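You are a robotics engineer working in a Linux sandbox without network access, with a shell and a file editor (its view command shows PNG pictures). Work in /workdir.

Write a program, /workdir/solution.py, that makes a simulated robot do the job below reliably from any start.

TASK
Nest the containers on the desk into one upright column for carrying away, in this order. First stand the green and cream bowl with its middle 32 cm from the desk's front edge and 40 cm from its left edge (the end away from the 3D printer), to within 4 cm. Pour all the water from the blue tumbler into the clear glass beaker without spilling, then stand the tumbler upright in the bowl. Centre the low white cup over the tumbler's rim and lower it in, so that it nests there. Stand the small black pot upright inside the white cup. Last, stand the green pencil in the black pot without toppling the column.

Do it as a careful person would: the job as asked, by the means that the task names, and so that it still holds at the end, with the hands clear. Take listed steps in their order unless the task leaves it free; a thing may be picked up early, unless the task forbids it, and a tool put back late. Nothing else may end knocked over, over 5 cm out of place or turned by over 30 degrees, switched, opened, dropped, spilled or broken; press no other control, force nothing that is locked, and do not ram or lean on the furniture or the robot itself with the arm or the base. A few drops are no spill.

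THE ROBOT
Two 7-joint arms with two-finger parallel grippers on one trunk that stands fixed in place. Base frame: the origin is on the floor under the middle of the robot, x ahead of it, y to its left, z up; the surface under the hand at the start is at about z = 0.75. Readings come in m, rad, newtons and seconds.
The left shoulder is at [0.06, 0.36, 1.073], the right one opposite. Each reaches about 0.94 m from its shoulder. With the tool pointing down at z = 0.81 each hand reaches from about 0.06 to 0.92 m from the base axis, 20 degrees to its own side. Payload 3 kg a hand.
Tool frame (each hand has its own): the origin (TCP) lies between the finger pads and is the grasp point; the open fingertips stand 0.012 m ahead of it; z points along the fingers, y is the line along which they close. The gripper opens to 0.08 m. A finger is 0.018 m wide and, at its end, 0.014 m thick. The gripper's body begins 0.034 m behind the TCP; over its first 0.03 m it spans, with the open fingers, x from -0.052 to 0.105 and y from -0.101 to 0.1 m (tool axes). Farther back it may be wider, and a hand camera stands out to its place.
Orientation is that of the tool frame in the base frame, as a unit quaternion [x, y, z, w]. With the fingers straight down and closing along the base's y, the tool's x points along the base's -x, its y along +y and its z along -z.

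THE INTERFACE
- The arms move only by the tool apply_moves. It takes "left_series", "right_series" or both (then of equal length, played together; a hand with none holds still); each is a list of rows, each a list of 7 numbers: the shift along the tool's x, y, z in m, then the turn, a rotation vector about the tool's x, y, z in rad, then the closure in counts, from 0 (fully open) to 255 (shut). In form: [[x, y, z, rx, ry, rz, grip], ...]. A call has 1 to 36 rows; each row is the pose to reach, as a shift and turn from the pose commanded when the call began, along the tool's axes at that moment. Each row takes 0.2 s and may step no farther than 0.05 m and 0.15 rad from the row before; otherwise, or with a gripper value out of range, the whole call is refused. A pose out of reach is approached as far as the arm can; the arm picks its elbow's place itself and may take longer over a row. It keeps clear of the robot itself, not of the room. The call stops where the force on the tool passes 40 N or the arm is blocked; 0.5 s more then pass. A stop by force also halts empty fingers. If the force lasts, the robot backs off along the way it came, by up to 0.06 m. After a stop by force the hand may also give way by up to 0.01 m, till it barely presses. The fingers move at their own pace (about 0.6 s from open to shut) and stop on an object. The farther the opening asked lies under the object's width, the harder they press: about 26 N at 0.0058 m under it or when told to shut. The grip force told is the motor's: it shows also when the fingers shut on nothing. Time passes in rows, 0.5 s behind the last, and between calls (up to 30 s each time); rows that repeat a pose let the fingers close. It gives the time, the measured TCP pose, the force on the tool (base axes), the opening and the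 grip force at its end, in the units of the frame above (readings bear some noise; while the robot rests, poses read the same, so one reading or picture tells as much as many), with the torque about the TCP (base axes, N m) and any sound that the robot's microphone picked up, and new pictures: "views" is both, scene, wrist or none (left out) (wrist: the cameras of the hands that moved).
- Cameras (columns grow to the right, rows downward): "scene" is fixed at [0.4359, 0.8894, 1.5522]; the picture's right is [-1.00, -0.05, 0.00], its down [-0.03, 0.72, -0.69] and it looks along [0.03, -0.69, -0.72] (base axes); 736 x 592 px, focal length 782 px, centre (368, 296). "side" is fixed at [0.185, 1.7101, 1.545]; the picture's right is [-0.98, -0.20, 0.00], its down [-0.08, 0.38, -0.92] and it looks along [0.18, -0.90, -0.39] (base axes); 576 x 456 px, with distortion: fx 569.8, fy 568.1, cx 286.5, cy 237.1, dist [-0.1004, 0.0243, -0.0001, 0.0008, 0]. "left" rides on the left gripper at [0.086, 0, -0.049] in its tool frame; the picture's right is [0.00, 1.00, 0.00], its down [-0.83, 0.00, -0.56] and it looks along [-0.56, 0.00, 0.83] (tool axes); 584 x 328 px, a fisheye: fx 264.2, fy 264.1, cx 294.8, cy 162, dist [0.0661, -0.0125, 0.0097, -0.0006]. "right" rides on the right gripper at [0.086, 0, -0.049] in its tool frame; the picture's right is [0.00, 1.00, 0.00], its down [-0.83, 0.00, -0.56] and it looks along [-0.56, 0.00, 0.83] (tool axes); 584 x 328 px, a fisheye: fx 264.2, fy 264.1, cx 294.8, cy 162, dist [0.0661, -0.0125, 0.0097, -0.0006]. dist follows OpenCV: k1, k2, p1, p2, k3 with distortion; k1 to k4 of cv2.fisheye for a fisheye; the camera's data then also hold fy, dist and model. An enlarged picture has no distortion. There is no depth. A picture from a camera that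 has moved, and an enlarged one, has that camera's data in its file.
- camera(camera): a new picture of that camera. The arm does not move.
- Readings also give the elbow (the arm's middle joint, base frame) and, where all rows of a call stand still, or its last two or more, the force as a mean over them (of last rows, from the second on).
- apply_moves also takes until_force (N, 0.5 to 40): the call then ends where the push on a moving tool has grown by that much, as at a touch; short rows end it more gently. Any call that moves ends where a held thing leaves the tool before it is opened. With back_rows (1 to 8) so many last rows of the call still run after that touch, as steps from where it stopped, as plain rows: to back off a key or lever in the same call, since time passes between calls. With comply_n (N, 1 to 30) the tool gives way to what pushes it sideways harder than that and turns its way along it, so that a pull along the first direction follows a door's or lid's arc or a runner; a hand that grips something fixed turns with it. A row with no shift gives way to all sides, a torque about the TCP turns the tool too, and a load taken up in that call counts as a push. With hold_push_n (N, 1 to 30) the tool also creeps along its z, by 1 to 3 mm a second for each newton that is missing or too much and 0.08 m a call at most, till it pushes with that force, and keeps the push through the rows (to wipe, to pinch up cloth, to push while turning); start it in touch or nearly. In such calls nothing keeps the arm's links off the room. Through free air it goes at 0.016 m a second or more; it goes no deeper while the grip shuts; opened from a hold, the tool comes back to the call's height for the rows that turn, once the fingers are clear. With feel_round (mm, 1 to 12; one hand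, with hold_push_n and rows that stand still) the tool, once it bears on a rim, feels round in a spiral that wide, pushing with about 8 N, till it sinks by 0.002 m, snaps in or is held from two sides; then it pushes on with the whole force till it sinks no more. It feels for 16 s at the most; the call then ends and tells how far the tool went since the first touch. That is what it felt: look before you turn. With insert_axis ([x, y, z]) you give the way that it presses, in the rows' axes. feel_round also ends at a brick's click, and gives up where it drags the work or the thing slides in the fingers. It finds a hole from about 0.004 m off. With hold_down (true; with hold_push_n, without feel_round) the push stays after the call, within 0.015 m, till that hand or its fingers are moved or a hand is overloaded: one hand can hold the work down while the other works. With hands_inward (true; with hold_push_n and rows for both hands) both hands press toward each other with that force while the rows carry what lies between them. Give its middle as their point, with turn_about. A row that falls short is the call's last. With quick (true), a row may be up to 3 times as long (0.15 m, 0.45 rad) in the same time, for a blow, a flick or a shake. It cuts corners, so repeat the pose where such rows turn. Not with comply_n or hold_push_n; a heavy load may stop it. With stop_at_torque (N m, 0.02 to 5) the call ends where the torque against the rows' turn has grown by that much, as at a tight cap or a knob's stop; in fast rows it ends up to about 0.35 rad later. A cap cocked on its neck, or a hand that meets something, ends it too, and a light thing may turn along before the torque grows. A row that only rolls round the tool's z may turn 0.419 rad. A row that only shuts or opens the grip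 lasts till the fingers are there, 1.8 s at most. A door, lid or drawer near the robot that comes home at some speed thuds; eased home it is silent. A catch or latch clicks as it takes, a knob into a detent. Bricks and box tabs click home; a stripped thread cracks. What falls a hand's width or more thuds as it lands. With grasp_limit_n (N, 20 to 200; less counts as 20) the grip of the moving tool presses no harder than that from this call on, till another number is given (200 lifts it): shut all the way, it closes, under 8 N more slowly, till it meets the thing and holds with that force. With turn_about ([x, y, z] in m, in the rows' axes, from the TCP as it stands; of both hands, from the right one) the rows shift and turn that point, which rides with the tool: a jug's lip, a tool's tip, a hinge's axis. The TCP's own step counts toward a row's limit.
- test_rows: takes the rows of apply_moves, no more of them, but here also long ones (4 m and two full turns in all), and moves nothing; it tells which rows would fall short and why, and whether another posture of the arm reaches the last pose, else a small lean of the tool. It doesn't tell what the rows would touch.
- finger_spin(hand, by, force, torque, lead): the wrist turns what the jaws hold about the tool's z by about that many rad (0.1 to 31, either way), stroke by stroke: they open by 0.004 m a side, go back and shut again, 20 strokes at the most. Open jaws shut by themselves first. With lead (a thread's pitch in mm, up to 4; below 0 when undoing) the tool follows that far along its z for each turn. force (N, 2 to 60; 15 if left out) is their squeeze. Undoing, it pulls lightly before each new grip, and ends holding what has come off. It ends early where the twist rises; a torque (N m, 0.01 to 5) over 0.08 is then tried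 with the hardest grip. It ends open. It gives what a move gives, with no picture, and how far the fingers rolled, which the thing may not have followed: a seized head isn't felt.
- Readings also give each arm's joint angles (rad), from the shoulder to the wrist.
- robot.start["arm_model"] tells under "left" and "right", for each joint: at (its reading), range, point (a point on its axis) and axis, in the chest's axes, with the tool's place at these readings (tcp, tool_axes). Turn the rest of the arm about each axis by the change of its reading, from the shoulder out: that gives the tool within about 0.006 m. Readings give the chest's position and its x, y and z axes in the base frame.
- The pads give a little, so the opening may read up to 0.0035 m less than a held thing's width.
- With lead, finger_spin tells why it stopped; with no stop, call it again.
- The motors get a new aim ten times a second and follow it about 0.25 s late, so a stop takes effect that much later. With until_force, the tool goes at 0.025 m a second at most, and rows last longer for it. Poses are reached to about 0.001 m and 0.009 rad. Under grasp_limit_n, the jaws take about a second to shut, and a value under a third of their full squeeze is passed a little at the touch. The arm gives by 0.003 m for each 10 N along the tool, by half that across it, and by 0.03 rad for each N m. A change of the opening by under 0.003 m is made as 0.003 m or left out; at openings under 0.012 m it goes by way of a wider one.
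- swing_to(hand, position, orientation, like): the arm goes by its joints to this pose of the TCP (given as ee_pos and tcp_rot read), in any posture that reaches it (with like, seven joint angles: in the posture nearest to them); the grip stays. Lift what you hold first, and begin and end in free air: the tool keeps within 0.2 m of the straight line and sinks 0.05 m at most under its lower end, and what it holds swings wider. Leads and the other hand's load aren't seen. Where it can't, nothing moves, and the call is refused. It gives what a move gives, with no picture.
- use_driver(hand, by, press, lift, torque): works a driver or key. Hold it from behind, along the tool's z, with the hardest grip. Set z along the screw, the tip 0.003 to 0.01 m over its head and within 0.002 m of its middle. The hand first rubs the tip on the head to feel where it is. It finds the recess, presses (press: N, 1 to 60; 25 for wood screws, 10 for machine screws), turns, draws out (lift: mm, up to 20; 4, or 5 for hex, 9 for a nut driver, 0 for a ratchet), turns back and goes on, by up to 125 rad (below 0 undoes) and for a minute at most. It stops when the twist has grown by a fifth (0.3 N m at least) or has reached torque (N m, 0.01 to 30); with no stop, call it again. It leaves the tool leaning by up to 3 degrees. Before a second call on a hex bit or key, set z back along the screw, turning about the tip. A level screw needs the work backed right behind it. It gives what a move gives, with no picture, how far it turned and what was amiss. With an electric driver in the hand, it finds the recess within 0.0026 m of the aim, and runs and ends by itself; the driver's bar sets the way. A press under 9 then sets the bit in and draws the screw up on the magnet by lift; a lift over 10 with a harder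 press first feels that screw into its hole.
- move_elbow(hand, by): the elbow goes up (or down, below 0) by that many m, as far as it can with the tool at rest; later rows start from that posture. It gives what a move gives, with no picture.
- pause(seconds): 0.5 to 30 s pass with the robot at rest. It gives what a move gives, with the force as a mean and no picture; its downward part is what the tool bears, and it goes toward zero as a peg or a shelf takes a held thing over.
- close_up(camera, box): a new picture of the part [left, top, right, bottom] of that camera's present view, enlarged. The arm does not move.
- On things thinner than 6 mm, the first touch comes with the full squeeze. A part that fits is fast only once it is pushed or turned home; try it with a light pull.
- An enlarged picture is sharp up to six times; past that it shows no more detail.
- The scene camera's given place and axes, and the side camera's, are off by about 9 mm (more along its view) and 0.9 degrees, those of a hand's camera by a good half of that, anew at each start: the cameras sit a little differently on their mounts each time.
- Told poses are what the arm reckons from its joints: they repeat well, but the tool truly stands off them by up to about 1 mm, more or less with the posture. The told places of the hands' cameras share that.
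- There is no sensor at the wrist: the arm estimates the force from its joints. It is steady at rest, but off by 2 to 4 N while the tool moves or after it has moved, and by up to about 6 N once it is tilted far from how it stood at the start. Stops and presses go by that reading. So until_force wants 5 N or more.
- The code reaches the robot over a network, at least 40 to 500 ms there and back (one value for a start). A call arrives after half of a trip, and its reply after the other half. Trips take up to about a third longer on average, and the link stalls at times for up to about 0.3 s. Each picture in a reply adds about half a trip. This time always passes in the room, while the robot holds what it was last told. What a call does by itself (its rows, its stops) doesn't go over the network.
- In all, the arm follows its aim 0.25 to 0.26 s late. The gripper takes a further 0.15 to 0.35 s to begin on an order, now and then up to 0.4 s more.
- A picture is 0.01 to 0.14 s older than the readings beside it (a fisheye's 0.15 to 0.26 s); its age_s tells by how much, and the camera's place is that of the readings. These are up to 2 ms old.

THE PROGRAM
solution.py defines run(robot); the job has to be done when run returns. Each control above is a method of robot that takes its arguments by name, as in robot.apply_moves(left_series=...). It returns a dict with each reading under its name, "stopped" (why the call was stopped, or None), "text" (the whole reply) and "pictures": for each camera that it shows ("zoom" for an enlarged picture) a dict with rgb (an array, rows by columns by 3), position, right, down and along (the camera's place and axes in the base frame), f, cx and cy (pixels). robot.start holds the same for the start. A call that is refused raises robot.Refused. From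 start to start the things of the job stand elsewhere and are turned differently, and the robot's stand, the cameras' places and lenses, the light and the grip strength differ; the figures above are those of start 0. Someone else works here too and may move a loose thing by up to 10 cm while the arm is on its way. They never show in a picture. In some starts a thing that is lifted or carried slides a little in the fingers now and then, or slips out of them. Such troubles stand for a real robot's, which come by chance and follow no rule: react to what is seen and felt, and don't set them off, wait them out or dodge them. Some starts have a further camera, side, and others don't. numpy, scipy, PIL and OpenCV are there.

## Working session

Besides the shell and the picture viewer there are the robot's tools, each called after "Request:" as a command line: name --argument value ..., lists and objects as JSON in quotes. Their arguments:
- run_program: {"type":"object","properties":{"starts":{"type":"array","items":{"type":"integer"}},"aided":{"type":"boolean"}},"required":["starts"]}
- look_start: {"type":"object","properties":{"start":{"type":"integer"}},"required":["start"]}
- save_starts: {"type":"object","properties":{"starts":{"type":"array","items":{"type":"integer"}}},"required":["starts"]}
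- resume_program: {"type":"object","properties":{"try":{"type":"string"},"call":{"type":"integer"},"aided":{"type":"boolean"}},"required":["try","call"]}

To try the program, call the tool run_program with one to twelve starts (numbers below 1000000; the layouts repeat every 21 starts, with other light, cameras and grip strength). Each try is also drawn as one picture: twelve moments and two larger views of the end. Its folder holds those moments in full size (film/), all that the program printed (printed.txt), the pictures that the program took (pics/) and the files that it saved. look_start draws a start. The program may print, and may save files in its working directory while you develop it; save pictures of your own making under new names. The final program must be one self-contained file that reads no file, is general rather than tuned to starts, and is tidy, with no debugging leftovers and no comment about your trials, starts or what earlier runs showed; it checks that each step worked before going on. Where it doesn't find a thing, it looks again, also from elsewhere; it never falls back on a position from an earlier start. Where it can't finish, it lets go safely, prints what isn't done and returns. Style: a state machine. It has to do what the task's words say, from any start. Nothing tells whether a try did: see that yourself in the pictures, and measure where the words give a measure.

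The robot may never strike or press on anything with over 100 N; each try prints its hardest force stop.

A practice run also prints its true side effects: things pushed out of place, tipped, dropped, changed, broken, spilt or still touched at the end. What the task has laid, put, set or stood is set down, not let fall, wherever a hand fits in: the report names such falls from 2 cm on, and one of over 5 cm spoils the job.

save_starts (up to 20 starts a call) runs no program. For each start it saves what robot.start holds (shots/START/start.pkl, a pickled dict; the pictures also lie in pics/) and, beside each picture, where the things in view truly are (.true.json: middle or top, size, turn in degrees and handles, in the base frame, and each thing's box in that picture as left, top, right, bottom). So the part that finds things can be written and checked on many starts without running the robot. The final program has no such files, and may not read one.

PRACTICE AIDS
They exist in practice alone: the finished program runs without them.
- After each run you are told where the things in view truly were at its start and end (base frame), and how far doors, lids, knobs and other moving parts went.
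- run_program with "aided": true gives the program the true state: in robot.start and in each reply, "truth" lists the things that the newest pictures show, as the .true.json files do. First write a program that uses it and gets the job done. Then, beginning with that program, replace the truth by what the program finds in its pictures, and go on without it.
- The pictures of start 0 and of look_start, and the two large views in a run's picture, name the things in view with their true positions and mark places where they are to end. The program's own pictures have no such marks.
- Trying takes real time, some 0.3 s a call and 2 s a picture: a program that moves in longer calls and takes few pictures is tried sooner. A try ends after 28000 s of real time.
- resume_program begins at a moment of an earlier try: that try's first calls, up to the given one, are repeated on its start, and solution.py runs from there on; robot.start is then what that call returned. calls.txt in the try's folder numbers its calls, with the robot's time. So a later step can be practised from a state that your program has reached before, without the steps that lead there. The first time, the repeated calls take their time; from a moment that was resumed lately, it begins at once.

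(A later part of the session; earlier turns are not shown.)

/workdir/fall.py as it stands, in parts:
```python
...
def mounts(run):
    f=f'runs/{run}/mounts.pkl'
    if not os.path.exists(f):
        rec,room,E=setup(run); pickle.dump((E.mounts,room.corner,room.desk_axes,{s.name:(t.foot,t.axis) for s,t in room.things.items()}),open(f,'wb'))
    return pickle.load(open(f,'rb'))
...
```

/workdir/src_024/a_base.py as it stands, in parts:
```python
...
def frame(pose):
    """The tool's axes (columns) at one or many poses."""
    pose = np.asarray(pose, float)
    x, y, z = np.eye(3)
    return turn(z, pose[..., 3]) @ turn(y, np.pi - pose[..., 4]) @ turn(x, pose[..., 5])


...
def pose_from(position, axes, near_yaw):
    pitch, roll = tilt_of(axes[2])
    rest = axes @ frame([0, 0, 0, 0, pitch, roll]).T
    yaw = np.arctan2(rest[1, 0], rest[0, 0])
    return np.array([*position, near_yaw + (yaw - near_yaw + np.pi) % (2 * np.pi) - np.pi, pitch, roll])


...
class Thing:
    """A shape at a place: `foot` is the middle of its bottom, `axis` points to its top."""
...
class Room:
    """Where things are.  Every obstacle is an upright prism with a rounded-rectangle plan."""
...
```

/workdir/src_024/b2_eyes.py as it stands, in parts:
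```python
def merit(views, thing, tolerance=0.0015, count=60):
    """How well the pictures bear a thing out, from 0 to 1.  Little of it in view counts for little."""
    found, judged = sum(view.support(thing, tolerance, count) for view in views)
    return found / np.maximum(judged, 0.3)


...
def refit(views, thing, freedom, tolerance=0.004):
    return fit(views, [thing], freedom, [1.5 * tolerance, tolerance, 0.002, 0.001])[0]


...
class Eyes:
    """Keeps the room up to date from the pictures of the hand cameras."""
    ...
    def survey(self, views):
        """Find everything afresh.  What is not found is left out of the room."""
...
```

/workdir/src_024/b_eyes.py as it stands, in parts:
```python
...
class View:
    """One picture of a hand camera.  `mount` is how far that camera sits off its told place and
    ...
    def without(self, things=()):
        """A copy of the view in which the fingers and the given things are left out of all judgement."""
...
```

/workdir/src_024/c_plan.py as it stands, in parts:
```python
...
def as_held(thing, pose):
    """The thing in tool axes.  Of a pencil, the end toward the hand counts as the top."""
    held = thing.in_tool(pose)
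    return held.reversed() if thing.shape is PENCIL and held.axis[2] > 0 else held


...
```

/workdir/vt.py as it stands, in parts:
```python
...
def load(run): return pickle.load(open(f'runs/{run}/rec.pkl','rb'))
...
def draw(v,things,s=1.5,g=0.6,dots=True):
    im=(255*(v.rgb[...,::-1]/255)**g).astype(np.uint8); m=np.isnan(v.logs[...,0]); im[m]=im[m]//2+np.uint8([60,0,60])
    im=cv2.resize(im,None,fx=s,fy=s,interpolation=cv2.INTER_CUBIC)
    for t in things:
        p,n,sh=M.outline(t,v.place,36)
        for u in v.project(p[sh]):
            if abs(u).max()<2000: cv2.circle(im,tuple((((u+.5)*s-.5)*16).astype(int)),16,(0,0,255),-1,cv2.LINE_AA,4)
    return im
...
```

```bash
cd /workdir; cat src/c_plan.py
```

```text
# --------------------------------------------------------------------------------------------
# Planning

YAWS = np.radians(np.arange(-255, 256, 15.0))
CARRY_HEIGHT = 0.02
HOVER = 0.10
LONGEST_LEG = 0.12
POUR_TILTS = np.radians(np.linspace(0, 104, 19))
DRY_POSES = 7
SWERVES = np.radians([0, -30, 30, -45, 45])
PALM_CLEARANCE = 0.0297
AHEAD_OF_PADS = 0.005
MOST_OFF_AXIS = np.radians(78)
TURN_COST = 0.25
LAYING_COST = 8.0


def poses_at(positions, yaw, pitch, roll=0.0):
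    return np.column_stack([positions, *np.broadcast_arrays(yaw, pitch, roll)])


def tip_depth(pitch):
    """How far the lowest corner of the fingers lies under the tool's origin."""
    return FINGER_TIP * np.cos(pitch) + FINGER_HALF_WIDTH * np.abs(np.sin(pitch))


def grips(thing):
    """The tool poses from which a thing can be taken, and the opening to come with."""
    shape = thing.shape
    opening = min(2 * shape.rim_radius + 0.026, FULL_OPENING)
    if shape is PENCIL:
        return np.concatenate([righting_grips(lying, [0.035, 0.05]) for lying in (thing, thing.reversed())]), opening
    if not thing.vertical:
        return np.concatenate([righting_grips(thing, [0.3 * shape.height]), lengthwise_grips(thing)]), FULL_OPENING
    if shape is BOWL:
        yaw, side = pose_grid(YAWS, [-1, 1])
        wall = thing.top + (shape.rim_radius - 0.004) * heading(yaw + side * np.pi / 2) - 0.015 * UP
        return poses_at(wall, yaw, 0.0, side * np.radians(12)), 0.04
    if shape is TUMBLER and thing.upright:
        yaw, pitch = pose_grid(YAWS, np.radians([-30, -42, -55]))
        ahead = np.interp(-pitch, np.radians([30, 42, 55]), [0.003, 0.004, 0.006])
        depth = (PALM_CLEARANCE + ahead + shape.rim_radius * np.sin(pitch)) / np.cos(pitch)
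        poses = poses_at(thing.top - np.outer(depth, UP), yaw, pitch)
        return shifted(poses, -ahead[:, None] * frame(poses)[..., 2]), opening
    yaw, pitch = pose_grid(YAWS, np.radians(np.arange(-40, 41, 10) if thing.upright else [-40, -30, 30, 40]))
    upper_end, depth = thing.top if thing.upright else thing.foot, 0.0135 - tip_depth(pitch)
    pads = upper_end - np.outer(depth, UP) - 0.004 * np.sin(pitch)[:, None] * heading(yaw)
    return poses_at(pads, yaw, pitch), opening


def bearing_of(thing):
    return np.arctan2(thing.axis[1], thing.axis[0])


def righting_grips(thing, depths):
    """Grips across a lying thing that lean toward its top, so that the hand can stand it up.
    They hold it the given depths from the top, or less if the palm would touch its rim."""
    half_turns, lean, depth = pose_grid(np.arange(-2, 3), np.radians([15, 25, 35, 45]), depths)
    off_axis = np.abs(np.arccos(thing.axis[2]) - lean)
    to_palm = PALM_CLEARANCE + AHEAD_OF_PADS - thing.shape.rim_radius * np.sin(off_axis)
    depth = np.minimum(depth, to_palm / np.abs(np.cos(off_axis)))
    pads = thing.top - np.outer(depth, thing.axis) + AHEAD_OF_PADS * leaning(lean, bearing_of(thing) + 0 * lean)
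    pads[:, 2] = np.maximum(pads[:, 2], DESK_Z + 0.0007 + tip_depth(lean))
    poses = poses_at(pads, bearing_of(thing) + np.pi * half_turns, np.where(half_turns % 2, lean, -lean))
    return poses[(np.abs(poses[:, 3]) <= YAWS[-1]) & (off_axis < MOST_OFF_AXIS)]


def lengthwise_grips(thing):
    """Grips on the two ends of a lying thing, for taking it out of a tight place."""
    half_turns, pitch = pose_grid(np.arange(-2, 2) + 0.5, np.radians([-30, -15, 0, 15, 30]))
    yaw = bearing_of(thing) + np.pi * half_turns
    poses = poses_at(thing.middle + (thing.shape.foot_radius - 0.002) * leaning(-pitch, yaw), yaw, pitch)
    return poses[(np.abs(yaw) <= YAWS[-1]) & (thing.shape is not TUMBLER) & (abs(thing.axis[2]) < 0.2)]


def as_held(thing, pose):
    """The thing in tool axes.  Of a pencil, the end toward the hand counts as the top."""
    held = thing.in_tool(pose)
    return held.reversed() if thing.shape is PENCIL and held.axis[2] > 0 else held


def can_stand(held):
    """Whether the hand is on the side of a held thing's top."""
    return held.axis[2] < -0.15


def standing_poses(held, foot, yaws):
    """The tool poses at which a held thing stands upright on a point, or else lies on it."""
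    up = held.axis if can_stand(held) else unit(held.axis[2] * held.axis - [0, 0, 1])
    underside = held.foot if can_stand(held) else held.middle - held.shape.rim_radius * up
    poses = poses_at(np.zeros((len(yaws), 3)), yaws, *tilt_of(up))
    return shifted(poses, foot - frame(poses) @ underside)


def pouring_paths(held, beaker, yaws, swerve):
    """For each yaw, the poses that tip the held tumbler with its lip over the beaker.
    The water leaves on the camera's side, `swerve` off the middle between the fingers."""
    stages = np.radians([0, 30, 45, 60, 90])
    short_of_middle = np.interp(POUR_TILTS, stages, [0.054, 0.021, 0.014, 0.012, 0.012])
    over_rim = np.interp(POUR_TILTS, stages, [CARRY_HEIGHT + 0.003, 0.040, 0.034, 0.027, 0.021])
    over_rim += 0.008 * np.sin(swerve) ** 2 * np.sin(POUR_TILTS)
    toward = heading(np.pi + swerve)
    upright = frame([0, 0, 0, 0, *tilt_of(held.axis)])
    lip = held.top + TUMBLER.rim_radius * toward @ upright
    path = np.array([pose_from(over * UP - short * toward - axes @ lip, axes, 0.0) for short, over, axes
                     in zip(short_of_middle, over_rim, turn(np.cross(UP, toward), POUR_TILTS) @ upright)])
    positions = beaker.top + path[:, :3] @ np.swapaxes(turn(UP, yaws), 1, 2)
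    return np.concatenate([positions, path[:, 3:] + np.multiply.outer(yaws, [1, 0, 0])[:, None]], 2)


def legs(way, level):
    """A way cut into short legs for as long as it keeps to the level, and one more for the rest."""
    low = np.argmin(np.append(way[:, 2] < level + 0.008, False))
    length = np.linalg.norm(np.diff(way[:low, :3], axis=0), axis=1).sum()
    return [leg for leg in (*np.array_split(way[:low], int(length / LONGEST_LEG) + 1), way[low:]) if len(leg)]


def strain(gap, slack):
    """The cost of passing obstacles by `gap` metres and joint limits by `slack` radians."""
    cost = 0.02 / np.clip(gap, 1e-3, 0.05) + 0.3 / np.clip(slack, 1e-3, 0.8)
    return np.where((gap > 0.003) & (slack > 0.06), cost, np.inf)


class Planner:
    """Chooses grips, placings and ways that keep the arm in reach and clear of the room."""

    def __init__(self, room):
        self.room = room

    def path_costs(self, arm, paths, gap):
        """The cost of each path, given the gap that the hand has along it."""
        costs = np.full(len(paths), np.inf)
        clear = gap > 0.003
        if clear.any():
            postures, slack = arm.trace_afresh(paths[clear])
            link_gap = self.room.gap(arm.links(postures)).min(1)
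            costs[clear] = strain(np.minimum(gap[clear], 0.4 * link_gap), slack.min(1))
        return costs

    def grip_costs(self, arm, thing):
        poses, opening = grips(thing)
        paths = raised(poses[:, None], np.array([0, 0.03, 0.06, HOVER]))
        gap = self.room.gap(carried(paths, np.concatenate([HAND, fingers(opening)])), [thing.shape])
        gap = np.minimum(gap, height_over_desk(carried(paths, HAND))).min(1)
        return poses, self.path_costs(arm, paths, gap) + (poses[:, 4] ** 2 * 1.5 if thing.upright else 0)

    def standing_costs(self, arm, held, foot):
        """For each yaw, the cost of lowering the held thing onto `foot` and leaving it."""
        paths = raised(standing_poses(held, foot, YAWS)[:, None], np.array([0, 0.04, 0.085]))
        skip = [held.shape]
        tips = fingers(min(2 * held.shape.rim_radius + 0.02, FULL_OPENING))
        gap = np.minimum(self.room.gap(carried(paths, HAND), skip),
                         self.room.gap(carried(paths, tips), skip + self.room.stacked))
        gap = np.minimum(gap, height_over_desk(carried(paths, HAND))).min(1)
        return self.path_costs(arm, paths, gap) + (0 if can_stand(held) else LAYING_COST)

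    def pours(self, arm, held):
        """All paths for pouring, swerve by swerve and yaw by yaw, and their costs."""
        paths = np.concatenate([pouring_paths(held, self.room.things[BEAKER], YAWS, swerve) for swerve in SWERVES])
        hand = carried(paths[:, ::2], np.concatenate([HAND, fingers(2 * TUMBLER.rim_radius)]))
        tumbler = carried(paths[:, ::2], held.spheres())
        gap = np.minimum(self.room.gap(hand, [TUMBLER]), self.room.gap(tumbler, [TUMBLER, BEAKER])).min(1)
        over_desk = self.room.within_desk(tumbler[:, 0, 0, :3], TUMBLER.foot_radius)
        costs = self.path_costs(arm, paths[:, ::2], gap) + np.where(over_desk, 0, 1.5)
        return paths, costs + np.repeat(SWERVES ** 2, len(YAWS))

    def pouring_costs(self, arm, held):
        """For each yaw, the cost of the best way to pour."""
        return self.pours(arm, held)[1].reshape(len(SWERVES), -1).min(0)

    def best_grip(self, arms, thing, stages):
        """The arm and pose for taking a thing, such that all later stages can be done too.
        A stage is a function of the arm and the held thing that gives a cost for each yaw."""
        best, choice = np.inf, None
        turning = TURN_COST * np.abs(YAWS[:, None] - YAWS)
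        for arm in arms:
            poses, costs = self.grip_costs(arm, thing)
            outlook = {}
            for index in np.argsort(costs):
                pose = poses[index]
                cost = costs[index] + 0.4 * TURN_COST * abs(pose[3] - arm.pose[3])
                if cost + 0.75 * len(stages) >= best:
                    continue
                held = as_held(thing, pose)
                key = (*np.round(held.foot, 2), *np.round(held.axis, 1))
                if key not in outlook:
                    outlook[key] = np.zeros(len(YAWS))
                    for stage in reversed(stages):
                        outlook[key] = stage(arm, held) + (outlook[key] + turning).min(1)
                cost += (outlook[key] + TURN_COST * np.abs(YAWS - pose[3])).min()
                if cost < best:
                    best, choice = cost, (arm, pose)
        if choice is None:
            raise Setback(f"no arm has a clear grip on the {thing.shape.name}")
        return choice

    @staticmethod
    def ranked(arm, goals, costs, purpose):
        """The indices of the goals that can be used, the easiest first."""
        total = costs + TURN_COST * np.abs(goals[:, 3] - arm.pose[3])
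        order = np.argsort(total)[:np.isfinite(total).sum()]
        if not len(order):
            raise Setback(f"the {arm.side} arm has no clear way to {purpose}")
        return order

    @staticmethod
    def tracks(start, goal):
        """Level tracks from start to goal: the straight one and others that bow to the side."""
        part = np.linspace(0, 1, 41)
        line = np.linspace(start, goal, len(part))
        along = unit((goal - start) * [1, 1, 0, 0, 0, 0] + [1e-6, 0, 0, 0, 0, 0])[:3]
        bows = [np.zeros_like(part)]
        for peak in (0.15, 0.5, 0.85):
            bump = np.interp(part, [0, max(peak - 0.15, 0.12), min(peak + 0.15, 0.88), 1], [0, 1, 1, 0])
            bows += [width * side * bump for width in (0.03, 0.06, 0.10, 0.16) for side in (-1, 1)]
        return shifted(line, np.multiply.outer(bows, np.cross(UP, along)))

    def way(self, arm, goal):
        """Waypoints to a goal, or None.  A held thing stays low and goes round what it can."""
        start, held = arm.pose, arm.held
        spheres = np.concatenate([HAND, fingers(max(arm.width, FULL_OPENING * (1 - arm.closure / SHUT)))]
                                 + ([held.spheres()] if held else []))
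        skip = [held.shape] if held else []
        paths = self.tracks(start, goal)
        steps = np.diff(paths, axis=1)
        strides = np.linalg.norm(steps[..., :2], axis=2) + 0.08 * np.linalg.norm(steps[..., 3:], axis=2)
        gone = np.pad(np.cumsum(strides, 1), ((0, 0), (1, 0)))
        left = gone[:, -1:] - gone
        widest = 0.02 if held else 0.04
        first, last = np.clip(self.room.gap(carried(np.array([start, goal]), spheres), skip) - 0.001, 0.002, widest)
        margin = np.minimum(np.minimum(first + 0.2 * gone, last + 0.2 * left), widest)

        body = carried(paths, spheres)
        lowest = paths[..., 2] - height_over_desk(body) + CARRY_HEIGHT if held else paths[..., 2]
        need = np.maximum(lowest, paths[..., 2] + self.room.lift_needed(body, margin, skip))
        need[:, 0], need[:, -1] = np.maximum(need[:, 0], start[2]), np.maximum(need[:, -1], goal[2])
        need = ndimage.maximum_filter1d(need, 3, axis=1)
        paths[..., 2] = (need[:, None, :] - 1.5 * np.abs(gone[:, :, None] - gone[:, None, :])).max(2)

        climb = paths[..., 2] - lowest
        costs = gone[:, -1] + np.abs(np.diff(paths[..., 2])).sum(1)
        if held:
            off_desk = ~self.room.within_desk(paths[..., :3] + frame(paths) @ held.middle, 0.02)
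            costs += ((20 * climb + 10 * off_desk)[:, 1:] * strides).sum(1)
        paths = np.concatenate([np.linspace(np.broadcast_to(start, paths[:, 0].shape), paths[:, 0], 3, axis=1)[:, 1:],
                                paths[:, 1:], np.broadcast_to(goal, paths[:, :1].shape)], 1)
        postures, slack = arm.trace(paths, arm.read("joint angles"))
        gap, link_gap = self.room.gap(carried(paths, spheres), skip), self.room.gap(arm.links(postures))
        usable = ((gap[:, 2:-1] > 0.001).all(1) & (slack[:, 2:] > 0.02).all(1)
                  & (link_gap.min(1) > np.minimum(link_gap[:, 0] - 0.003, 0.01)))
        return paths[np.argmin(np.where(usable, costs, np.inf))] if usable.any() else None
```

```bash
cd /workdir; cat shim.py; cat drop.py | head -80; cat vt.py; cat t39.py; printf "import sys\nsys.path.insert(0,'/workdir')\nimport shim\ndef run(robot):\n    shim.run(robot)\n" > solution.py
```

```text
"""dev shim: records calls, logs truth, optionally replaces Eyes by the truth"""
import sys,pickle,time,shutil,numpy as np
from scipy.spatial.transform import Rotation as Rot
np.set_printoptions(precision=4,suppress=True,linewidth=200)
NAMES={'bowl':'BOWL','water tumbler':'TUMBLER','lab beaker':'BEAKER','desiccant cup':'CUP','printed pot':'POT','pencil':'PENCIL','spray bottle':'BOTTLE'}
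class Rec:
    def __init__(s,robot):
        s.r=robot; s.start=robot.start; s.Refused=robot.Refused; s.truth={}; s.rec=[]; s.L=dict(robot.start); s.n=0; s.job=None; s.note(robot.start); s.seen=dict(s.truth); s.tag=''
    def note(s,r):
        for t in r.get('truth') or []:
            s.truth[t['name']+('_top' if 'top' in t else '')]=t
    def __getattr__(s,name):
        f=getattr(s.r,name)
        def g(**k):
            r=f(**k); s.n+=1; s.note(r); s.L.update({a:b for a,b in r.items() if a not in('pictures','truth')})
            fr=sys._getframe(1); st=[]
            while fr and len(st)<12:
                if 'main' in fr.f_code.co_filename: st.append(fr.f_code.co_name)
                fr=fr.f_back
            st=[x for x in st if x not in('call','play','glide','go','run','<lambda>')]
            J=s.job
            for c,p in (r.get('pictures') or {}).items():
                s.rec.append(dict(n=s.n,cam=k.get('camera'),kind=c,pic=p,L={a:b for a,b in s.L.items() if a not in('arm_model','text','pictures','truth')},truth={a:b for a,b in s.truth.items() if a in NAMES or a=='black desk top_top'},stack=st,
                    held={a.side:(a.held.shape.name,a.held.foot,a.held.axis) for a in J.arms if a.held} if J else {},stacked=[x.name for x in J.room.stacked] if J else []))
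            if name in('apply_moves','pause'):
                h='left' if 'left_series' in k else 'right'
                if name=='pause' and J: h=next((a.side for a in J.arms if a.held),'left')
                msg=f"    #{s.n} t={s.L['clock']} {'<'.join(st[:3])} {h[0]} n={len(k.get(h+'_series',[]))} p={np.round(s.L[h+'_ee_pos'],3).tolist()} w={s.L[h+'_width']}"
                if J:
                    a=J.arms[h=='right']; msg+=f" ypr={np.degrees(a.pose[3:]).round().tolist()} q={np.round(s.L[h+'_joint angles'],1).tolist()}"
                    if a.held:
                        nm=[n for n,v in NAMES.items() if v.lower()==a.held.shape.name][0]
                        if nm in s.truth:
                            t=s.truth[nm]; R=Rot.from_quat(s.L[h+'_tcp_rot']).as_matrix()
                            msg+=f" heldErr={((R.T@(np.array(t['centre'])-s.L[h+'_ee_pos'])-a.held.middle)*1000).round().tolist()} tilt={t['tilt']}"
                print(msg)
                for l in r['text'].split('\n'):
                    if any(w in l for w in('stopped','reach','sound','heard','short','thud','clear of')): print('      !!',l[:170])
                for n in NAMES:
                    if n in s.truth:
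                        c=np.array(s.truth[n]['centre']); held=J and any(a.held and a.held.shape.name==NAMES[n].lower() for a in J.arms)
                        if n in s.seen and not held and np.linalg.norm(c-s.seen[n]['centre'])>0.0025: print('      ** MOVED',n,s.seen[n]['centre'],'->',c.tolist(),'tilt',s.truth[n].get('tilt'))
                        s.seen[n]=s.truth[n]
            return r
        return g
def true_thing(M,name,t):
    sh=getattr(M,NAMES[name]); c=np.array(t['centre'])
    if name=='pencil' and c[2]<0.76: ax=-M.heading(np.radians(t['yaw']))
    elif name=='spray bottle': return M.Thing(sh,np.array([c[0],c[1],0.75]),M.UP)
    else: ax=M.UP
    return M.Thing(sh,c-ax*sh.height/2,ax)
def report(M,rec,job,tag):
    o=[]
    for n,v in NAMES.items():
        sh=getattr(M,v); t=job.room.things.get(sh)
        if t is None: o.append(sh.name[:3]+' -')
        elif n in rec.truth: o.append(f"{sh.name[:3]} {((t.middle-true_thing(M,n,rec.truth[n]).middle)*1000).round().astype(int).tolist()}".replace(', ',','))
        else: o.append(f"{sh.name[:3]}@{t.middle.round(3).tolist()}".replace(', ',','))
    print('      eyes',tag,' '.join(o))
def spy(M,rec,job):
    def wrap(obj,name,after):
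        f=getattr(obj,name)
        def g(*a,**k):
            r=f(*a,**k); after(r,*a); return r
        setattr(obj,name,g)
    E=job.eyes
    def sv(r,v):
        report(M,rec,job,'survey')
        print('      corner',job.room.corner, (job.room.corner-np.array(rec.truth['black desk top_top']['top'])-[-.3,.38,0]).round(4) if 'black desk top_top' in rec.truth else '', 'stacked',[s.name for s in job.room.stacked])
    def rf(r,v,focus=None):
        x=''
        if focus and focus in job.room.things:
            sc=E.screened([v],focus,focus in job.room.stacked); t=job.room.things[focus]; x=f"{focus.name} m={M.merit(sc,t):.2f} iv={M.in_view(sc,t):.2f}"
        report(M,rec,job,'pic%d '%(len(rec.rec)-1)+x+' |')
    wrap(E,'survey',sv); wrap(E,'refresh',rf)
    wrap(M,'slide',lambda r,v: print('      slide',round(np.linalg.norm(r)*1000,1)))
    wrap(E,'seek_in_column',lambda r,v,s,k=None: print('      in column?',s.name,r))
def run(robot,hook=None):
    out=sys.stdout; sys.stdout=open('log.txt','w',buffering=1)
    shutil.copy('/workdir/main.py','main_used.py'); sys.path.insert(0,'/workdir'); import main as M
    rec=Rec(robot)
    t=time.time(); c=time.process_time()
    try:
        job=M.Job(rec); rec.job=job
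        spy(M,rec,job)
        if hook: hook(M,job,rec)
        job.run()
        print('stacked',len(job.room.stacked),file=out)
    except Exception:
        import traceback; traceback.print_exc(file=sys.stdout); print('EXC',file=out)
    finally:
        print('real',round(time.time()-t),'cpu',round(time.process_time()-c))
        pickle.dump(rec.rec,open('rec.pkl','wb'))
"""practice hook: let things fall near the bowl and record pictures"""
import os,numpy as np,dataclasses,shim
def start_no(): return int(os.getcwd().split('start')[-1])
def true_pose(M,rec,name,top):
    t=rec.truth[name]; c=np.array(t['centre']); sh=getattr(M,shim.NAMES[name])
    ax=M.unit(c-np.array(rec.truth[top]['top'])) if top in rec.truth else M.UP
    return M.Thing(sh,c-ax*sh.height/2,ax)
def sabotage(M,job,plan):
    """plan: shape -> radius from the bowl's middle at which the fingers let go (once)"""
    for arm in job.arms:
        def wrap(arm=arm,rows=arm.rows,go=arm.go):
            def new_rows(poses):
                out=rows(poses)
                if arm.held and arm.held.shape in plan and M.BOWL in job.room.things and np.ptp(poses[:,:2],axis=0).max()>0.02:
                    mid=poses[:,:3]+M.frame(poses)@arm.held.middle
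                    d=np.linalg.norm((mid-job.room.things[M.BOWL].foot)[:,:2],axis=1)
                    hit=np.flatnonzero(d<plan[arm.held.shape])
                    if len(hit):
                        c=int(255*np.clip(1-(arm.width+0.008)/0.08,0,1))
                        for r in out[max(hit[0],1):]: r[6]=c
                        print('      DROP',arm.held.shape.name,'r',d[hit[0]].round(3),'foot z',(mid[hit[0],2]-arm.held.shape.height/2-.75).round(3))
                        del plan[arm.held.shape]; arm.dropped=True
                return out
            def new_go(*a,**k):
                go(*a,**k)
                if getattr(arm,'dropped',False):
                    arm.dropped=False; arm.set_opening(0); raise M.Setback('let fall')
            arm.rows=new_rows; arm.go=new_go
        wrap()
R=[0.13,0.115,0.10,0.09,0.08,0.065]
def collect(M,job,rec):
    n=start_no(); plan={M.CUP:R[n%6],M.POT:R[(n+3)%6]}; sabotage(M,job,plan)
    def run():
        st=job.survey()
        while st!=M.State.POUR: st={M.State.PLACE_BOWL:job.place_bowl,M.State.MAKE_ROOM:job.make_room}[st]()
        job.pour(); job.stack(M.TUMBLER)
        for sh,name,top in((M.CUP,'desiccant cup','silica cup_top'),(M.POT,'printed pot','tool stand_top')):
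            try: job.stack(sh); print('not dropped')
            except M.Setback as e: print('setback',e)
            job.recover(); k=len(rec.rec)
            for arm in job.arms:
                job.clear_for(arm); job.rise(arm); arm.aim_opening(0.08)
                for pose in M.SURVEY_POSES if arm.side=='left' else M.SURVEY_POSES*[1,-1,1,-1,1,1]+[0,M.SURVEY_MIRROR,0,0,0,0]:
                    arm.go(pose,M.FREE); job.eyes.look(arm)
            t=true_pose(M,rec,name,top); b=np.array(rec.truth['bowl']['centre']); tu=rec.truth['water tumbler']
            print('LANDED',sh.name,'pics',k,'middle',t.middle,'axis',t.axis.round(2),'tilt',rec.truth[name]['tilt'],'r',np.linalg.norm((t.middle-b)[:2]).round(3),'| tumbler off',((np.array(tu['centre'])-b)[:2]*1000).round(),'tilt',tu['tilt'])
            job.room.things[dataclasses.replace(sh,name='fallen '+sh.name)]=t
            for yaw,side in((0,0.09),(0,-0.09),(-1.2,0),(1.2,0)):
                try:
                    p=np.array([*(t.middle[:2]-(0.03*M.heading(yaw)+side*M.heading(yaw+np.pi/2))[:2]),0.90,yaw,0,0])
                    job.travel(arm,[p],M.FREE); job.eyes.look(arm)
                except M.Setback as e: print('no look',e)
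            for r in rec.rec[k:]: r['fallen']=r.get('fallen',{})|{sh.name:(t.foot,t.axis)}
            if sh is M.CUP:
                job.room.note(M.Thing(M.CUP,job.room.seat(M.CUP),M.UP)); job.room.stacked.append(M.CUP)
    job.run=run
PLANS={}
def recover(M,job,rec):
    n=start_no(); k=n%6
    plan=[{M.POT:0.088},{M.POT:0.082},{M.CUP:0.085},{M.POT:0.066},{M.CUP:0.062},{M.POT:0.092}][k]
    sabotage(M,job,dict(plan))
def tilt(M,job,rec):
    n=start_no(); top,wait=[(104,15),(118,0),(132,0)][(n-21)//21]
    M.POUR_TILTS=np.radians(np.append(np.linspace(0,104,19),np.linspace(104,top,5)[1:] if top>104 else []))
    call=job.link.call
    def c(name,**k):
        if name=='pause' and k['seconds']==2.5: k['seconds']+=wait
        return call(name,**k)
    job.link.call=c
    def run():
        st=job.survey()
        while st!=M.State.POUR: st={M.State.PLACE_BOWL:job.place_bowl,M.State.MAKE_ROOM:job.make_room}[st]()
        job.pour(); job.stack(M.TUMBLER)
    job.run=run
def slid(M,job,rec):
    """practice: the tumbler ends up ~19 mm lower in the fingers after the k-th grip check"""
    n=start_no()
    if n<220: return
    st={'k':0,'done':False}; when=[1,2,1,3][n%4]
    chk=job.check_grip
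"""vision test helpers"""
import pickle,glob,numpy as np,cv2,shim,main as M
from sheet import sheet,lab
from scipy.spatial.transform import Rotation as Rot
def load(run): return pickle.load(open(f'runs/{run}/rec.pkl','rb'))
RUNS=sorted(f.split('/')[1] for f in glob.glob('runs/01[12]*/rec.pkl'))
def truth(r):
    return {getattr(M,shim.NAMES[n]):shim.true_thing(M,n,t) for n,t in r['truth'].items() if n in shim.NAMES}
def pose(r):
    h=r['cam']; return M.pose_from(np.array(r['L'][h+'_ee_pos']),Rot.from_quat(r['L'][h+'_tcp_rot']).as_matrix(),0.)
def held(r):
    if r['cam'] in r['held']:
        n,f,a=r['held'][r['cam']]; return M.Thing([s for s in M.COLUMN if s.name==n][0],f,a)
def view(r,mounts):
    v=M.View(r['pic'],mounts[r['cam']],pose(r),r['L'][r['cam']+'_width'],held(r)); v.rgb=r['pic']['rgb']; return v
SH={'place_bowl':M.BOWL,'pour':M.TUMBLER}
def target(r):
    for k in SH:
        if k in r['stack']: return SH[k]
    return M.COLUMN[len(r['stacked'])] if len(r['stacked'])<5 else None
def draw(v,things,s=1.5,g=0.6,dots=True):
    im=(255*(v.rgb[...,::-1]/255)**g).astype(np.uint8); m=np.isnan(v.logs[...,0]); im[m]=im[m]//2+np.uint8([60,0,60])
    im=cv2.resize(im,None,fx=s,fy=s,interpolation=cv2.INTER_CUBIC)
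    for t in things:
        p,n,sh=M.outline(t,v.place,36)
        for u in v.project(p[sh]):
            if abs(u).max()<2000: cv2.circle(im,tuple((((u+.5)*s-.5)*16).astype(int)),16,(0,0,255),-1,cv2.LINE_AA,4)
    return im
def setup(run):
    rec=load(run); room=M.Room(); E=M.Eyes(None,room); E.survey([view(r,E.mounts) for r in rec[:8]]); return rec,room,E
def crop(v,things,c,half=.07,n=280,g=.5):
    u=v.project(c[None])[0]
    if not(0<u[0]<584 and 0<u[1]<328): return np.zeros((n,n,3),np.uint8)
    s=n/(2*half*264/np.linalg.norm(c-v.place)); A=np.float32([[s,0,n/2-s*u[0]],[0,s,n/2-s*u[1]]])
    im=(255*np.clip(v.rgb[...,::-1]/160,0,1)**g).astype(np.uint8); m=np.isnan(v.logs[...,0]); im[m]=im[m]//2+np.uint8([60,0,60])
    im=cv2.warpAffine(im,A,(n,n),flags=cv2.INTER_CUBIC)
    for t in things:
        p,_,sh=M.outline(t,v.place,40)
        for w in v.project(p[sh]): cv2.circle(im,tuple((((w-u)*s+n/2)*16).astype(int)),14,(0,0,255),-1,cv2.LINE_AA,4)
    return im
import re,glob,numpy as np
for state in ('NEST_CUP','STAND_POT','STAND_PENCIL'):
    R=[]
    for f in sorted(glob.glob('runs/0[12][0-9]_*/log.txt')):
        if int(f[5:8])<12 or f[5:8] in('018','020'): continue
        L=open(f).read().split('\n'); cur=None
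        for l in L:
            if l[:1].isupper(): cur=l.strip()
            m=re.search(r' put<stack . n=3 .*ypr=(\[.*?\]).*heldErr=(\[.*?\]) tilt=(\S+)',l)
            if m and cur==state: R.append((round(float(np.linalg.norm(eval(m[2]))),1),f[5:-8],m[2],m[3],m[1])); cur=None
    R.sort(reverse=True); print(state,len(R),np.percentile([r[0] for r in R],[50,90]))
    for r in R[:6]: print('  ',*r)
```

Request:
run_program --starts '[3019]' --aided true

```text
start 3019: the program ran to its end; ended at 286 s after 136 calls; force stops 0; side effects: none; picture: runs/026_start3019/film.png
truly, at the start (base frame, m): bowl middle [0.744, -0.032, 0.783], turned 114.0 degrees; black desk top top [0.65, 0.02, 0.75], turned -90.0 degrees; water tumbler middle [0.548, 0.174, 0.798], turned -22.0 degrees; lab beaker middle [0.435, 0.197, 0.797], turned 26.0 degrees; bowl top [0.744, -0.032, 0.754], turned 114.0 degrees; desiccant cup middle [0.543, -0.004, 0.773], turned 76.0 degrees; printed pot middle [0.425, -0.003, 0.779], turned -3.0 degrees; silica cup top [0.543, -0.004, 0.754], turned 76.0 degrees; pencil middle [0.577, -0.224, 0.754], turned -108.0 degrees; tool stand top [0.425, -0.003, 0.754], turned -3.0 degrees; print head lead middle [0.615, -0.409, 1.046]; spray button middle [0.578, -0.29, 0.858], slid to -0.0 (shut 0.0, open 0.004); gantry end stop middle [0.663, -0.374, 0.886], slid to -0.0 (shut 0.0, open 0.002); print head middle [0.588, -0.478, 0.925], slid to 0.0 (shut 0.0, open 0.17); spray bottle middle [0.578, -0.29, 0.798], turned -142.0 degrees; filament middle [0.606, -0.574, 1.144]
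truly, at the end (base frame, m): bowl middle [0.674, 0.004, 0.783], turned 135.0 degrees; black desk top top [0.65, 0.02, 0.75], turned -90.0 degrees; water tumbler middle [0.673, 0.002, 0.802], turned -81.0 degrees; lab beaker middle [0.435, 0.197, 0.797], turned 26.0 degrees; bowl top [0.674, 0.004, 0.754], turned 135.0 degrees; desiccant cup middle [0.673, 0.002, 0.825], turned 73.0 degrees; printed pot middle [0.673, 0.004, 0.836], turned -7.0 degrees; silica cup top [0.673, 0.002, 0.807], turned 73.0 degrees; pencil middle [0.667, 0.016, 0.868], turned -66.0 degrees; tool stand top [0.673, 0.004, 0.811], turned -7.0 degrees; filament middle [0.606, -0.574, 1.144]; taped box flap middle [0.523, 0.737, 0.878], turned to 238.0 degrees (shut 0.0, open 255.0); print head lead middle [0.615, -0.409, 1.046]; home key middle [0.471, -0.727, 0.803], slid to -0.0 (shut 0.0, open 0.002); print head middle [0.588, -0.478, 0.925], slid to 0.0 (shut 0.0, open 0.17)
truly, parts that move: spray button slides from 0 (shut) to 4 (open) mm: -0 at the start, -0 to -0 on the way, -0 at the end; gantry end stop slides from 0 (shut) to 2 (open) mm: -0 at the start, -0 to -0 on the way, -0 at the end; print head slides from 0 (shut) to 170 (open) mm: 0 at the start, 0 to 0 on the way, 0 at the end; home key slides from 0 (shut) to 2 (open) mm: -0 at the start, -0 to -0 on the way, -0 at the end; right box flap turns from 0 (shut) to 255 (open) degrees: 246 at the start, 246 to 246 on the way, 246 at the end; taped box flap turns from 0 (shut) to 255 (open) degrees: 238 at the start, 238 to 238 on the way, 238 at the end; print key slides from 0 (shut) to 2 (open) mm: -0 at the start, -0 to -0 on the way, -0 at the end; printer power switch turns from -12 (shut) to 12 (open) degrees: -12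 at the start, -12 to -12 on the way, -12 at the end
stacked 5
```

```bash
cd /workdir; cp solution_024.py solution.py; sed -n '/^STAND_POT/,$p' runs/026_start3019/log.txt | cut -c1-230; cat runs/025_start3019/pics/153_right.json; python3 t39.py
```

```text
STAND_POT
    #93 t=201.8 travel<rise<park r n=12 p=[0.42, -0.101, 1.08] w=0.0799 ypr=[30.0, 10.0, 0.0] q=[0.3, -0.3, 0.3, 2.4, 0.1, 1.1, 0.5]
    #94 t=206.4 park<clear_for<approach r n=20 p=[0.239, -0.619, 1.171] w=0.0799 ypr=[0.0, -0.0, -0.0] q=[-0.1, -1.0, -0.6, 2.5, -0.5, 1.6, 0.0]
    #95 t=211.8 travel<approach<take l n=22 p=[0.429, -0.004, 0.909] w=0.0618 ypr=[28.0, 0.0, -0.0] q=[-0.3, 0.3, 1.1, 2.3, -0.5, 0.7, 1.6]
      eyes pic31 pot m=0.66 iv=1.00 | bow [1,0,-1] tum [1,0,-1] bea [2,2,0] cup [0,0,0] pot [-1,0,0] pen [0,0,0] spr [2,-2,0]
    #97 t=213.8 approach<take<stack l n=6 p=[0.423, -0.003, 0.844] w=0.0618 ypr=[30.0, -0.0, 0.0] q=[-0.1, 0.5, 0.9, 2.3, -0.7, 0.6, 1.8]
      eyes pic32 pot m=0.86 iv=1.00 | bow [1,0,-1] tum [1,0,-1] bea [2,2,0] cup [0,0,0] pot [-1,0,0] pen [0,0,0] spr [2,-2,0]
    #99 t=215.1 take<stack l n=3 p=[0.424, -0.003, 0.84] w=0.0618 ypr=[30.0, 0.0, 0.0] q=[-0.1, 0.5, 0.8, 2.3, -0.7, 0.6, 1.8]
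    #100 t=217.4 take<stack l n=7 p=[0.424, -0.003, 0.806] w=0.0618 ypr=[30.0, -0.0, -0.0] q=[-0.0, 0.6, 0.8, 2.3, -0.8, 0.6, 1.8]
      eyes pic33 pot m=0.93 iv=1.00 | bow [1,0,-1] tum [1,0,-1] bea [2,2,0] cup [0,0,0] pot [-1,0,0] pen [0,0,0] spr [2,-2,0]
    #102 t=219.8 set_opening<take<stack l n=3 p=[0.424, -0.003, 0.807] w=0.0374 ypr=[30.0, -0.0, 0.0] q=[-0.0, 0.6, 0.8, 2.3, -0.8, 0.6, 1.8]
    #103 t=221.4 take<stack l n=5 p=[0.424, -0.003, 0.826] w=0.0374 ypr=[30.0, -0.0, 0.0] q=[-0.1, 0.5, 0.8, 2.3, -0.7, 0.6, 1.8] heldErr=[-1.0, -0.0, 0.0] tilt=0
      slide 0.0
    #105 t=225.8 travel<put<stack l n=17 p=[0.674, 0.002, 0.926] w=0.037 ypr=[30.0, -0.0, 0.0] q=[-0.0, 0.8, 0.8, 1.5, -0.6, 1.1, 1.4] heldErr=[-1.0, -0.0, -1.0] tilt=0
      eyes pic35 bowl m=1.00 iv=0.83 | bow [0,1,-1] tum [0,2,-1] bea [2,2,0] cup [-1,2,0] pot - pen [0,0,0] spr [2,-2,0]
    #107 t=227.3 put<stack l n=3 p=[0.672, 0.004, 0.919] w=0.037 ypr=[30.0, 0.0, 0.0] q=[-0.1, 0.8, 0.8, 1.5, -0.6, 1.1, 1.4] heldErr=[-1.0, -0.0, -0.0] tilt=0
    #108 t=230.4 put<stack l n=10 p=[0.672, 0.004, 0.864] w=0.037 ypr=[30.0, -0.0, 0.0] q=[-0.0, 0.9, 0.7, 1.5, -0.6, 1.0, 1.4] heldErr=[-1.0, -0.0, 0.0] tilt=0
    #109 t=232.0 set_opening<release<put l n=3 p=[0.672, 0.004, 0.862] w=0.0551 ypr=[30.0, 0.0, 0.0] q=[-0.0, 0.9, 0.7, 1.5, -0.6, 1.0, 1.4]
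    #110 t=233.8 release<put<stack l n=6 p=[0.672, 0.004, 0.892] w=0.0551 ypr=[30.0, 0.0, 0.0] q=[-0.0, 0.9, 0.7, 1.5, -0.6, 1.0, 1.4]
    #111 t=235.7 release<put<stack l n=6 p=[0.672, 0.004, 0.948] w=0.0551 ypr=[30.0, 0.0, 0.0] q=[-0.1, 0.8, 0.8, 1.5, -0.6, 1.1, 1.4]
      eyes pic36 bowl m=1.00 iv=1.00 | bow [-1,0,-1] tum [-2,1,-1] bea [2,2,0] cup [-2,1,0] pot - pen [0,0,0] spr [2,-2,0]
      in column? pot True
STAND_PENCIL
    #113 t=239.6 travel<rise<park l n=14 p=[0.421, 0.28, 1.081] w=0.0551 ypr=[30.0, 0.0, 0.0] q=[-0.5, -0.7, 0.6, 2.6, 0.4, 1.2, -0.1]
    #114 t=243.1 park<clear_for<approach l n=15 p=[0.241, 0.62, 1.172] w=0.0551 ypr=[-0.0, -0.0, 0.0] q=[-0.9, -0.8, -0.1, 2.5, -0.0, 1.4, -0.4]
    #115 t=247.9 travel<approach<take r n=20 p=[0.589, -0.194, 0.866] w=0.0337 ypr=[-29.0, 0.0, 0.0] q=[0.7, 0.6, -0.3, 1.9, -0.3, 1.2, -0.6]
      eyes pic37 pencil m=0.97 iv=0.98 | bow [-1,0,-1] tum [-2,1,-1] bea [2,2,0] cup [-2,1,0] pot [-2,-1,0] pen [0,-1,0] spr [2,-2,0]
    #117 t=249.8 approach<take<stack r n=6 p=[0.587, -0.195, 0.804] w=0.0337 ypr=[72.0, -35.0, 0.0] q=[0.7, 0.7, -0.3, 1.9, -0.3, 1.1, -0.6]
      eyes pic38 pencil m=0.96 iv=1.00 | bow [-1,0,-1] tum [-2,1,-1] bea [2,2,0] cup [-2,1,0] pot [-2,-1,0] pen [0,-1,0] spr [2,-2,0]
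    #119 t=251.2 take<stack r n=3 p=[0.586, -0.196, 0.799] w=0.0337 ypr=[72.0, -35.0, 0.0] q=[0.7, 0.7, -0.3, 1.9, -0.3, 1.1, -0.6]
    #120 t=253.4 take<stack r n=7 p=[0.587, -0.195, 0.766] w=0.0337 ypr=[72.0, -35.0, -0.0] q=[0.7, 0.8, -0.2, 1.8, -0.3, 1.0, -0.6]
      eyes pic39 pencil m=1.00 iv=0.84 | bow [-1,0,-1] tum [-2,1,-1] bea [2,2,0] cup [-2,1,0] pot [-2,-1,0] pen [1,2,0] spr [2,-2,0]
    #122 t=255.2 set_opening<take<stack r n=3 p=[0.587, -0.195, 0.766] w=0.0063 ypr=[72.0, -35.0, -0.0] q=[0.7, 0.8, -0.2, 1.8, -0.3, 1.0, -0.6]
    #123 t=256.8 take<stack r n=5 p=[0.587, -0.195, 0.786] w=0.0056 ypr=[72.0, -35.0, -0.0] q=[0.7, 0.7, -0.2, 1.8, -0.3, 1.1, -0.6] heldErr=[1.0, 1.0, 2.0] tilt=3
      slide 0.0
    #125 t=262.4 travel<put<stack r n=23 p=[0.672, -0.01, 0.977] w=0.0056 ypr=[72.0, -35.0, -0.0] q=[-0.1, 0.6, 0.6, 1.8, 1.0, 0.7, -1.9] heldErr=[1.0, 0.0, 3.0] tilt=90
      eyes pic41 bowl m=0.31 iv=0.22 | bow [-1,0,-1] tum [-2,1,-1] bea [2,2,0] cup [-2,1,0] pot [-2,-1,0] pen - spr [2,-2,0]
    #127 t=263.7 put<stack r n=3 p=[0.671, -0.009, 0.971] w=0.0056 ypr=[90.0, 55.0, 1.0] q=[-0.1, 0.6, 0.6, 1.8, 1.0, 0.7, -1.9] heldErr=[1.0, 1.0, 3.0] tilt=90
    #128 t=267.5 put<stack r n=12 p=[0.671, -0.008, 0.904] w=0.0056 ypr=[90.0, 55.0, -0.0] q=[-0.1, 0.7, 0.6, 1.8, 1.0, 0.6, -2.0] heldErr=[1.0, 0.0, 2.0] tilt=90
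      !! stopped in row 12 (right hand): the force on the tool changed by as much as was asked; the commanded pose now lies on the row's line, as far along as the tool got
    #129 t=269.1 set_opening<release<put r n=3 p=[0.671, -0.008, 0.904] w=0.0237 ypr=[90.0, 55.0, -0.0] q=[-0.1, 0.7, 0.6, 1.8, 1.0, 0.6, -2.0]
      ** MOVED pencil [0.671, 0.005, 0.874] -> [0.667, 0.016, 0.868] tilt 63
    #130 t=272.3 release<put<stack r n=13 p=[0.672, -0.05, 0.963] w=0.0237 ypr=[90.0, 55.0, -0.0] q=[-0.2, 0.6, 0.6, 1.8, 1.0, 0.8, -2.0]
      eyes pic42 bowl m=0.59 iv=0.53 | bow [0,1,-1] tum [0,1,-1] bea [2,2,0] cup [0,1,1] pot [0,-1,0] pen - spr [2,-2,0]
      in column? pencil True
INSPECT
    #132 t=276.8 travel<inspect r n=18 p=[0.584, 0.005, 1.0] w=0.0237 ypr=[90.0, 55.0, -0.0] q=[0.8, 0.3, -0.2, 1.8, 0.1, 1.0, 0.6]
      eyes pic43 bowl m=0.98 iv=1.00 | bow [0,0,-1] tum [-1,0,-1] bea [2,2,0] cup [-1,0,1] pot [-1,-2,0] pen [4,-38,0] spr [2,-2,0]
      in column? tumbler True
      in column? cup True
      in column? pot True
      in column? pencil True
DONE
    #134 t=278.6 let_go l n=0 p=[0.241, 0.62, 1.172] w=0.0551 ypr=[28.0, 0.0, -0.0] q=[-0.9, -0.8, -0.1, 2.5, -0.0, 1.4, -0.4]
    #135 t=280.4 let_go r n=6 p=[0.584, 0.005, 1.06] w=0.0237 ypr=[-0.0, 0.0, -0.0] q=[0.8, 0.3, -0.2, 1.7, 0.0, 1.1, 0.6]
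    #136 t=285.9 park r n=25 p=[0.241, -0.621, 1.173] w=0.0237 ypr=[-0.0, 0.0, -0.0] q=[0.3, -1.3, -0.7, 2.4, -0.7, 1.8, 0.3]
The column stands.
real 443 cpu 22
{"position": [0.6722, -0.096, 0.9378], "right": [-0.9999, 0.0028, -0.0118], "down": [-0.0118, 0.0157, 0.9998], "along": [0.003, 0.9999, -0.0157], "f": 264.2, "cx": 294.8, "cy": 162.0, "fy": 264.1, "dist": [0.0661, -0.0125, 0.0097, -0.0006], "model": "fisheye", "age_s": 0.176}NEST_CUP 61 [1.4 2.2]
   5.1 022_start220 [-4.0, -1.0, -3.0] 4 [30.0, 10.0, -0.0]
   3.0 019_start26 [-3.0, 0.0, -0.0] 0 [15.0, 0.0, 0.0]
   2.4 019_start17 [-2.0, -1.0, 1.0] 0 [15.0, 10.0, 0.0]
   2.2 023_start1028 [-2.0, -0.0, -1.0] 0 [-90.0, -0.0, 0.0]
   2.2 023_start1018 [2.0, -0.0, -1.0] 3 [30.0, 10.0, -0.0]
   2.2 023_start1012 [-2.0, -1.0, 0.0] 0 [-15.0, 0.0, -0.0]
STAND_POT 60 [1.4  3.02]
   10.0 022_start15 [-1.0, -0.0, 10.0] 1 [0.0, -0.0, -0.0]
   9.9 022_start49 [-4.0, -1.0, 9.0] 4 [-45.0, 10.0, -0.0]
   4.1 021_start203 [-4.0, 1.0, -0.0] 0 [-45.0, 10.0, -0.0]
   3.6 015_start32 [-3.0, 0.0, 2.0] 5 [0.0, 10.0, 0.0]
   3.6 014_start19 [-2.0, 0.0, 3.0] 1 [-0.0, 10.0, -0.0]
   3.2 023_start1017 [-3.0, -0.0, 1.0] 0 [15.0, 20.0, -0.0]
STAND_PENCIL 60 [2. 3.]
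   4.0 021_start200 [-4.0, -0.0, -0.0] 90 [-119.0, -75.0, 1.0]
   3.3 026_start3019 [1.0, 1.0, 3.0] 90 [90.0, 55.0, 1.0]
   3.3 014_start19 [-3.0, -1.0, 1.0] 91 [135.0, -75.0, 0.0]
   3.2 023_start1010 [-3.0, -1.0, 0.0] 90 [-119.0, -75.0, -2.0]
   3.2 022_start49 [3.0, 0.0, 1.0] 90 [91.0, 55.0, 0.0]
   3.0 023_start1011 [-2.0, -1.0, 2.0] 90 [-104.0, -75.0, -3.0]
```

```bash
cd /workdir; cat > pv.py <<'E'
"""views from the pics folder of an unaided run"""
import json,glob,numpy as np,main as M,vt
from PIL import Image
_r=vt.load('026_start3019'); REL={}
for r in _r:
    if r['cam'] not in REL:
        p=vt.pose(r); F=M.frame(p); P=r['pic']
        REL[r['cam']]=(F.T@(np.array(P['position'])-p[:3]),F.T@np.array([P['right'],P['down'],P['along']]).T)
def files(run): return [f for f in sorted(glob.glob(f'runs/{run}/pics/*.png')) if '/000_' not in f]
def view(f,mounts,opening=0.08,held=None):
    P=json.load(open(f[:-4]+'.json')); P['rgb']=np.array(Image.open(f).convert('RGB')); cam=f[:-4].split('_')[-1]
    t,A=REL[cam]; F=np.array([P['right'],P['down'],P['along']]).T@A.T
    pose=M.pose_from(np.array(P['position'])-F@t,F,0.)
    v=M.View(P,mounts[cam],pose,opening,held); v.rgb=P['rgb']; return v
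def setup(run):
    room=M.Room(); E=M.Eyes(None,room); fs=files(run); E.survey([view(f,E.mounts) for f in fs[:8]]); return fs,room,E
E
cat > t40.py <<'E'
import numpy as np,cv2,main as M,pv,vt,shim
fs,room,E=pv.setup('025_start3019')
print(E.mounts)
pen=room.things[M.PENCIL]
v=pv.view(fs[-5],E.mounts,0.0337); pen=M.refit([v.without()],pen,M.LYING); print(pen,M.merit([v.without()],pen),v.pose)
held=M.as_held(pen,v.pose); print(held.foot,held.axis)
ims=[]
for k in(-4,-3):
    v=pv.view(fs[k],E.mounts,0.0056,held); print(np.degrees(v.pose[3:]),v.pose[:3],v.held[0].foot)
    pot=M.Thing(M.POT,np.array([.673,.001,.842-.029]),M.UP)
    ims.append(vt.draw(v,[v.held[0],pot],s=2))
for k in (-8,-1):
    v=pv.view(fs[k],E.mounts,0.05); ims.append(vt.draw(v,[pot],s=2))
cv2.imwrite('o.png',np.vstack([np.hstack(ims[:2]),np.hstack(ims[2:])])[:,:])
E
python3 t40.py
```

```text
{'left': array([ 0.0013,  0.0049,  0.0033, -0.0042,  0.0043,  0.0001]), 'right': array([-0.0008, -0.005 ,  0.    , -0.0035,  0.0002, -0.0072])}
Thing(shape=Shape(name='pencil', height=0.127, foot_radius=0.0036, rim_radius=0.0036, tone=(-1.5, 3.5, 0), seen=(0.001, 0.126), floor=0.0, mouth=0.0), foot=array([ 0.5588, -0.2826,  0.7536]), axis=array([0.3073, 0.9516, 0.    ])) 1.0 [ 0.5874 -0.195   0.7663  1.268  -0.6082 -0.0053]
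[0.0684 0.0008 0.063 ] [-0.8207 -0.0065 -0.5714]
[ 72.9549 -35.0556  -0.8424] [ 0.5869 -0.1951  0.7852] [ 0.5582 -0.2827  0.7729]
[90.802  54.8519  1.056 ] [ 0.672  -0.0063  0.9799] [0.6722 0.0058 0.8877]
```

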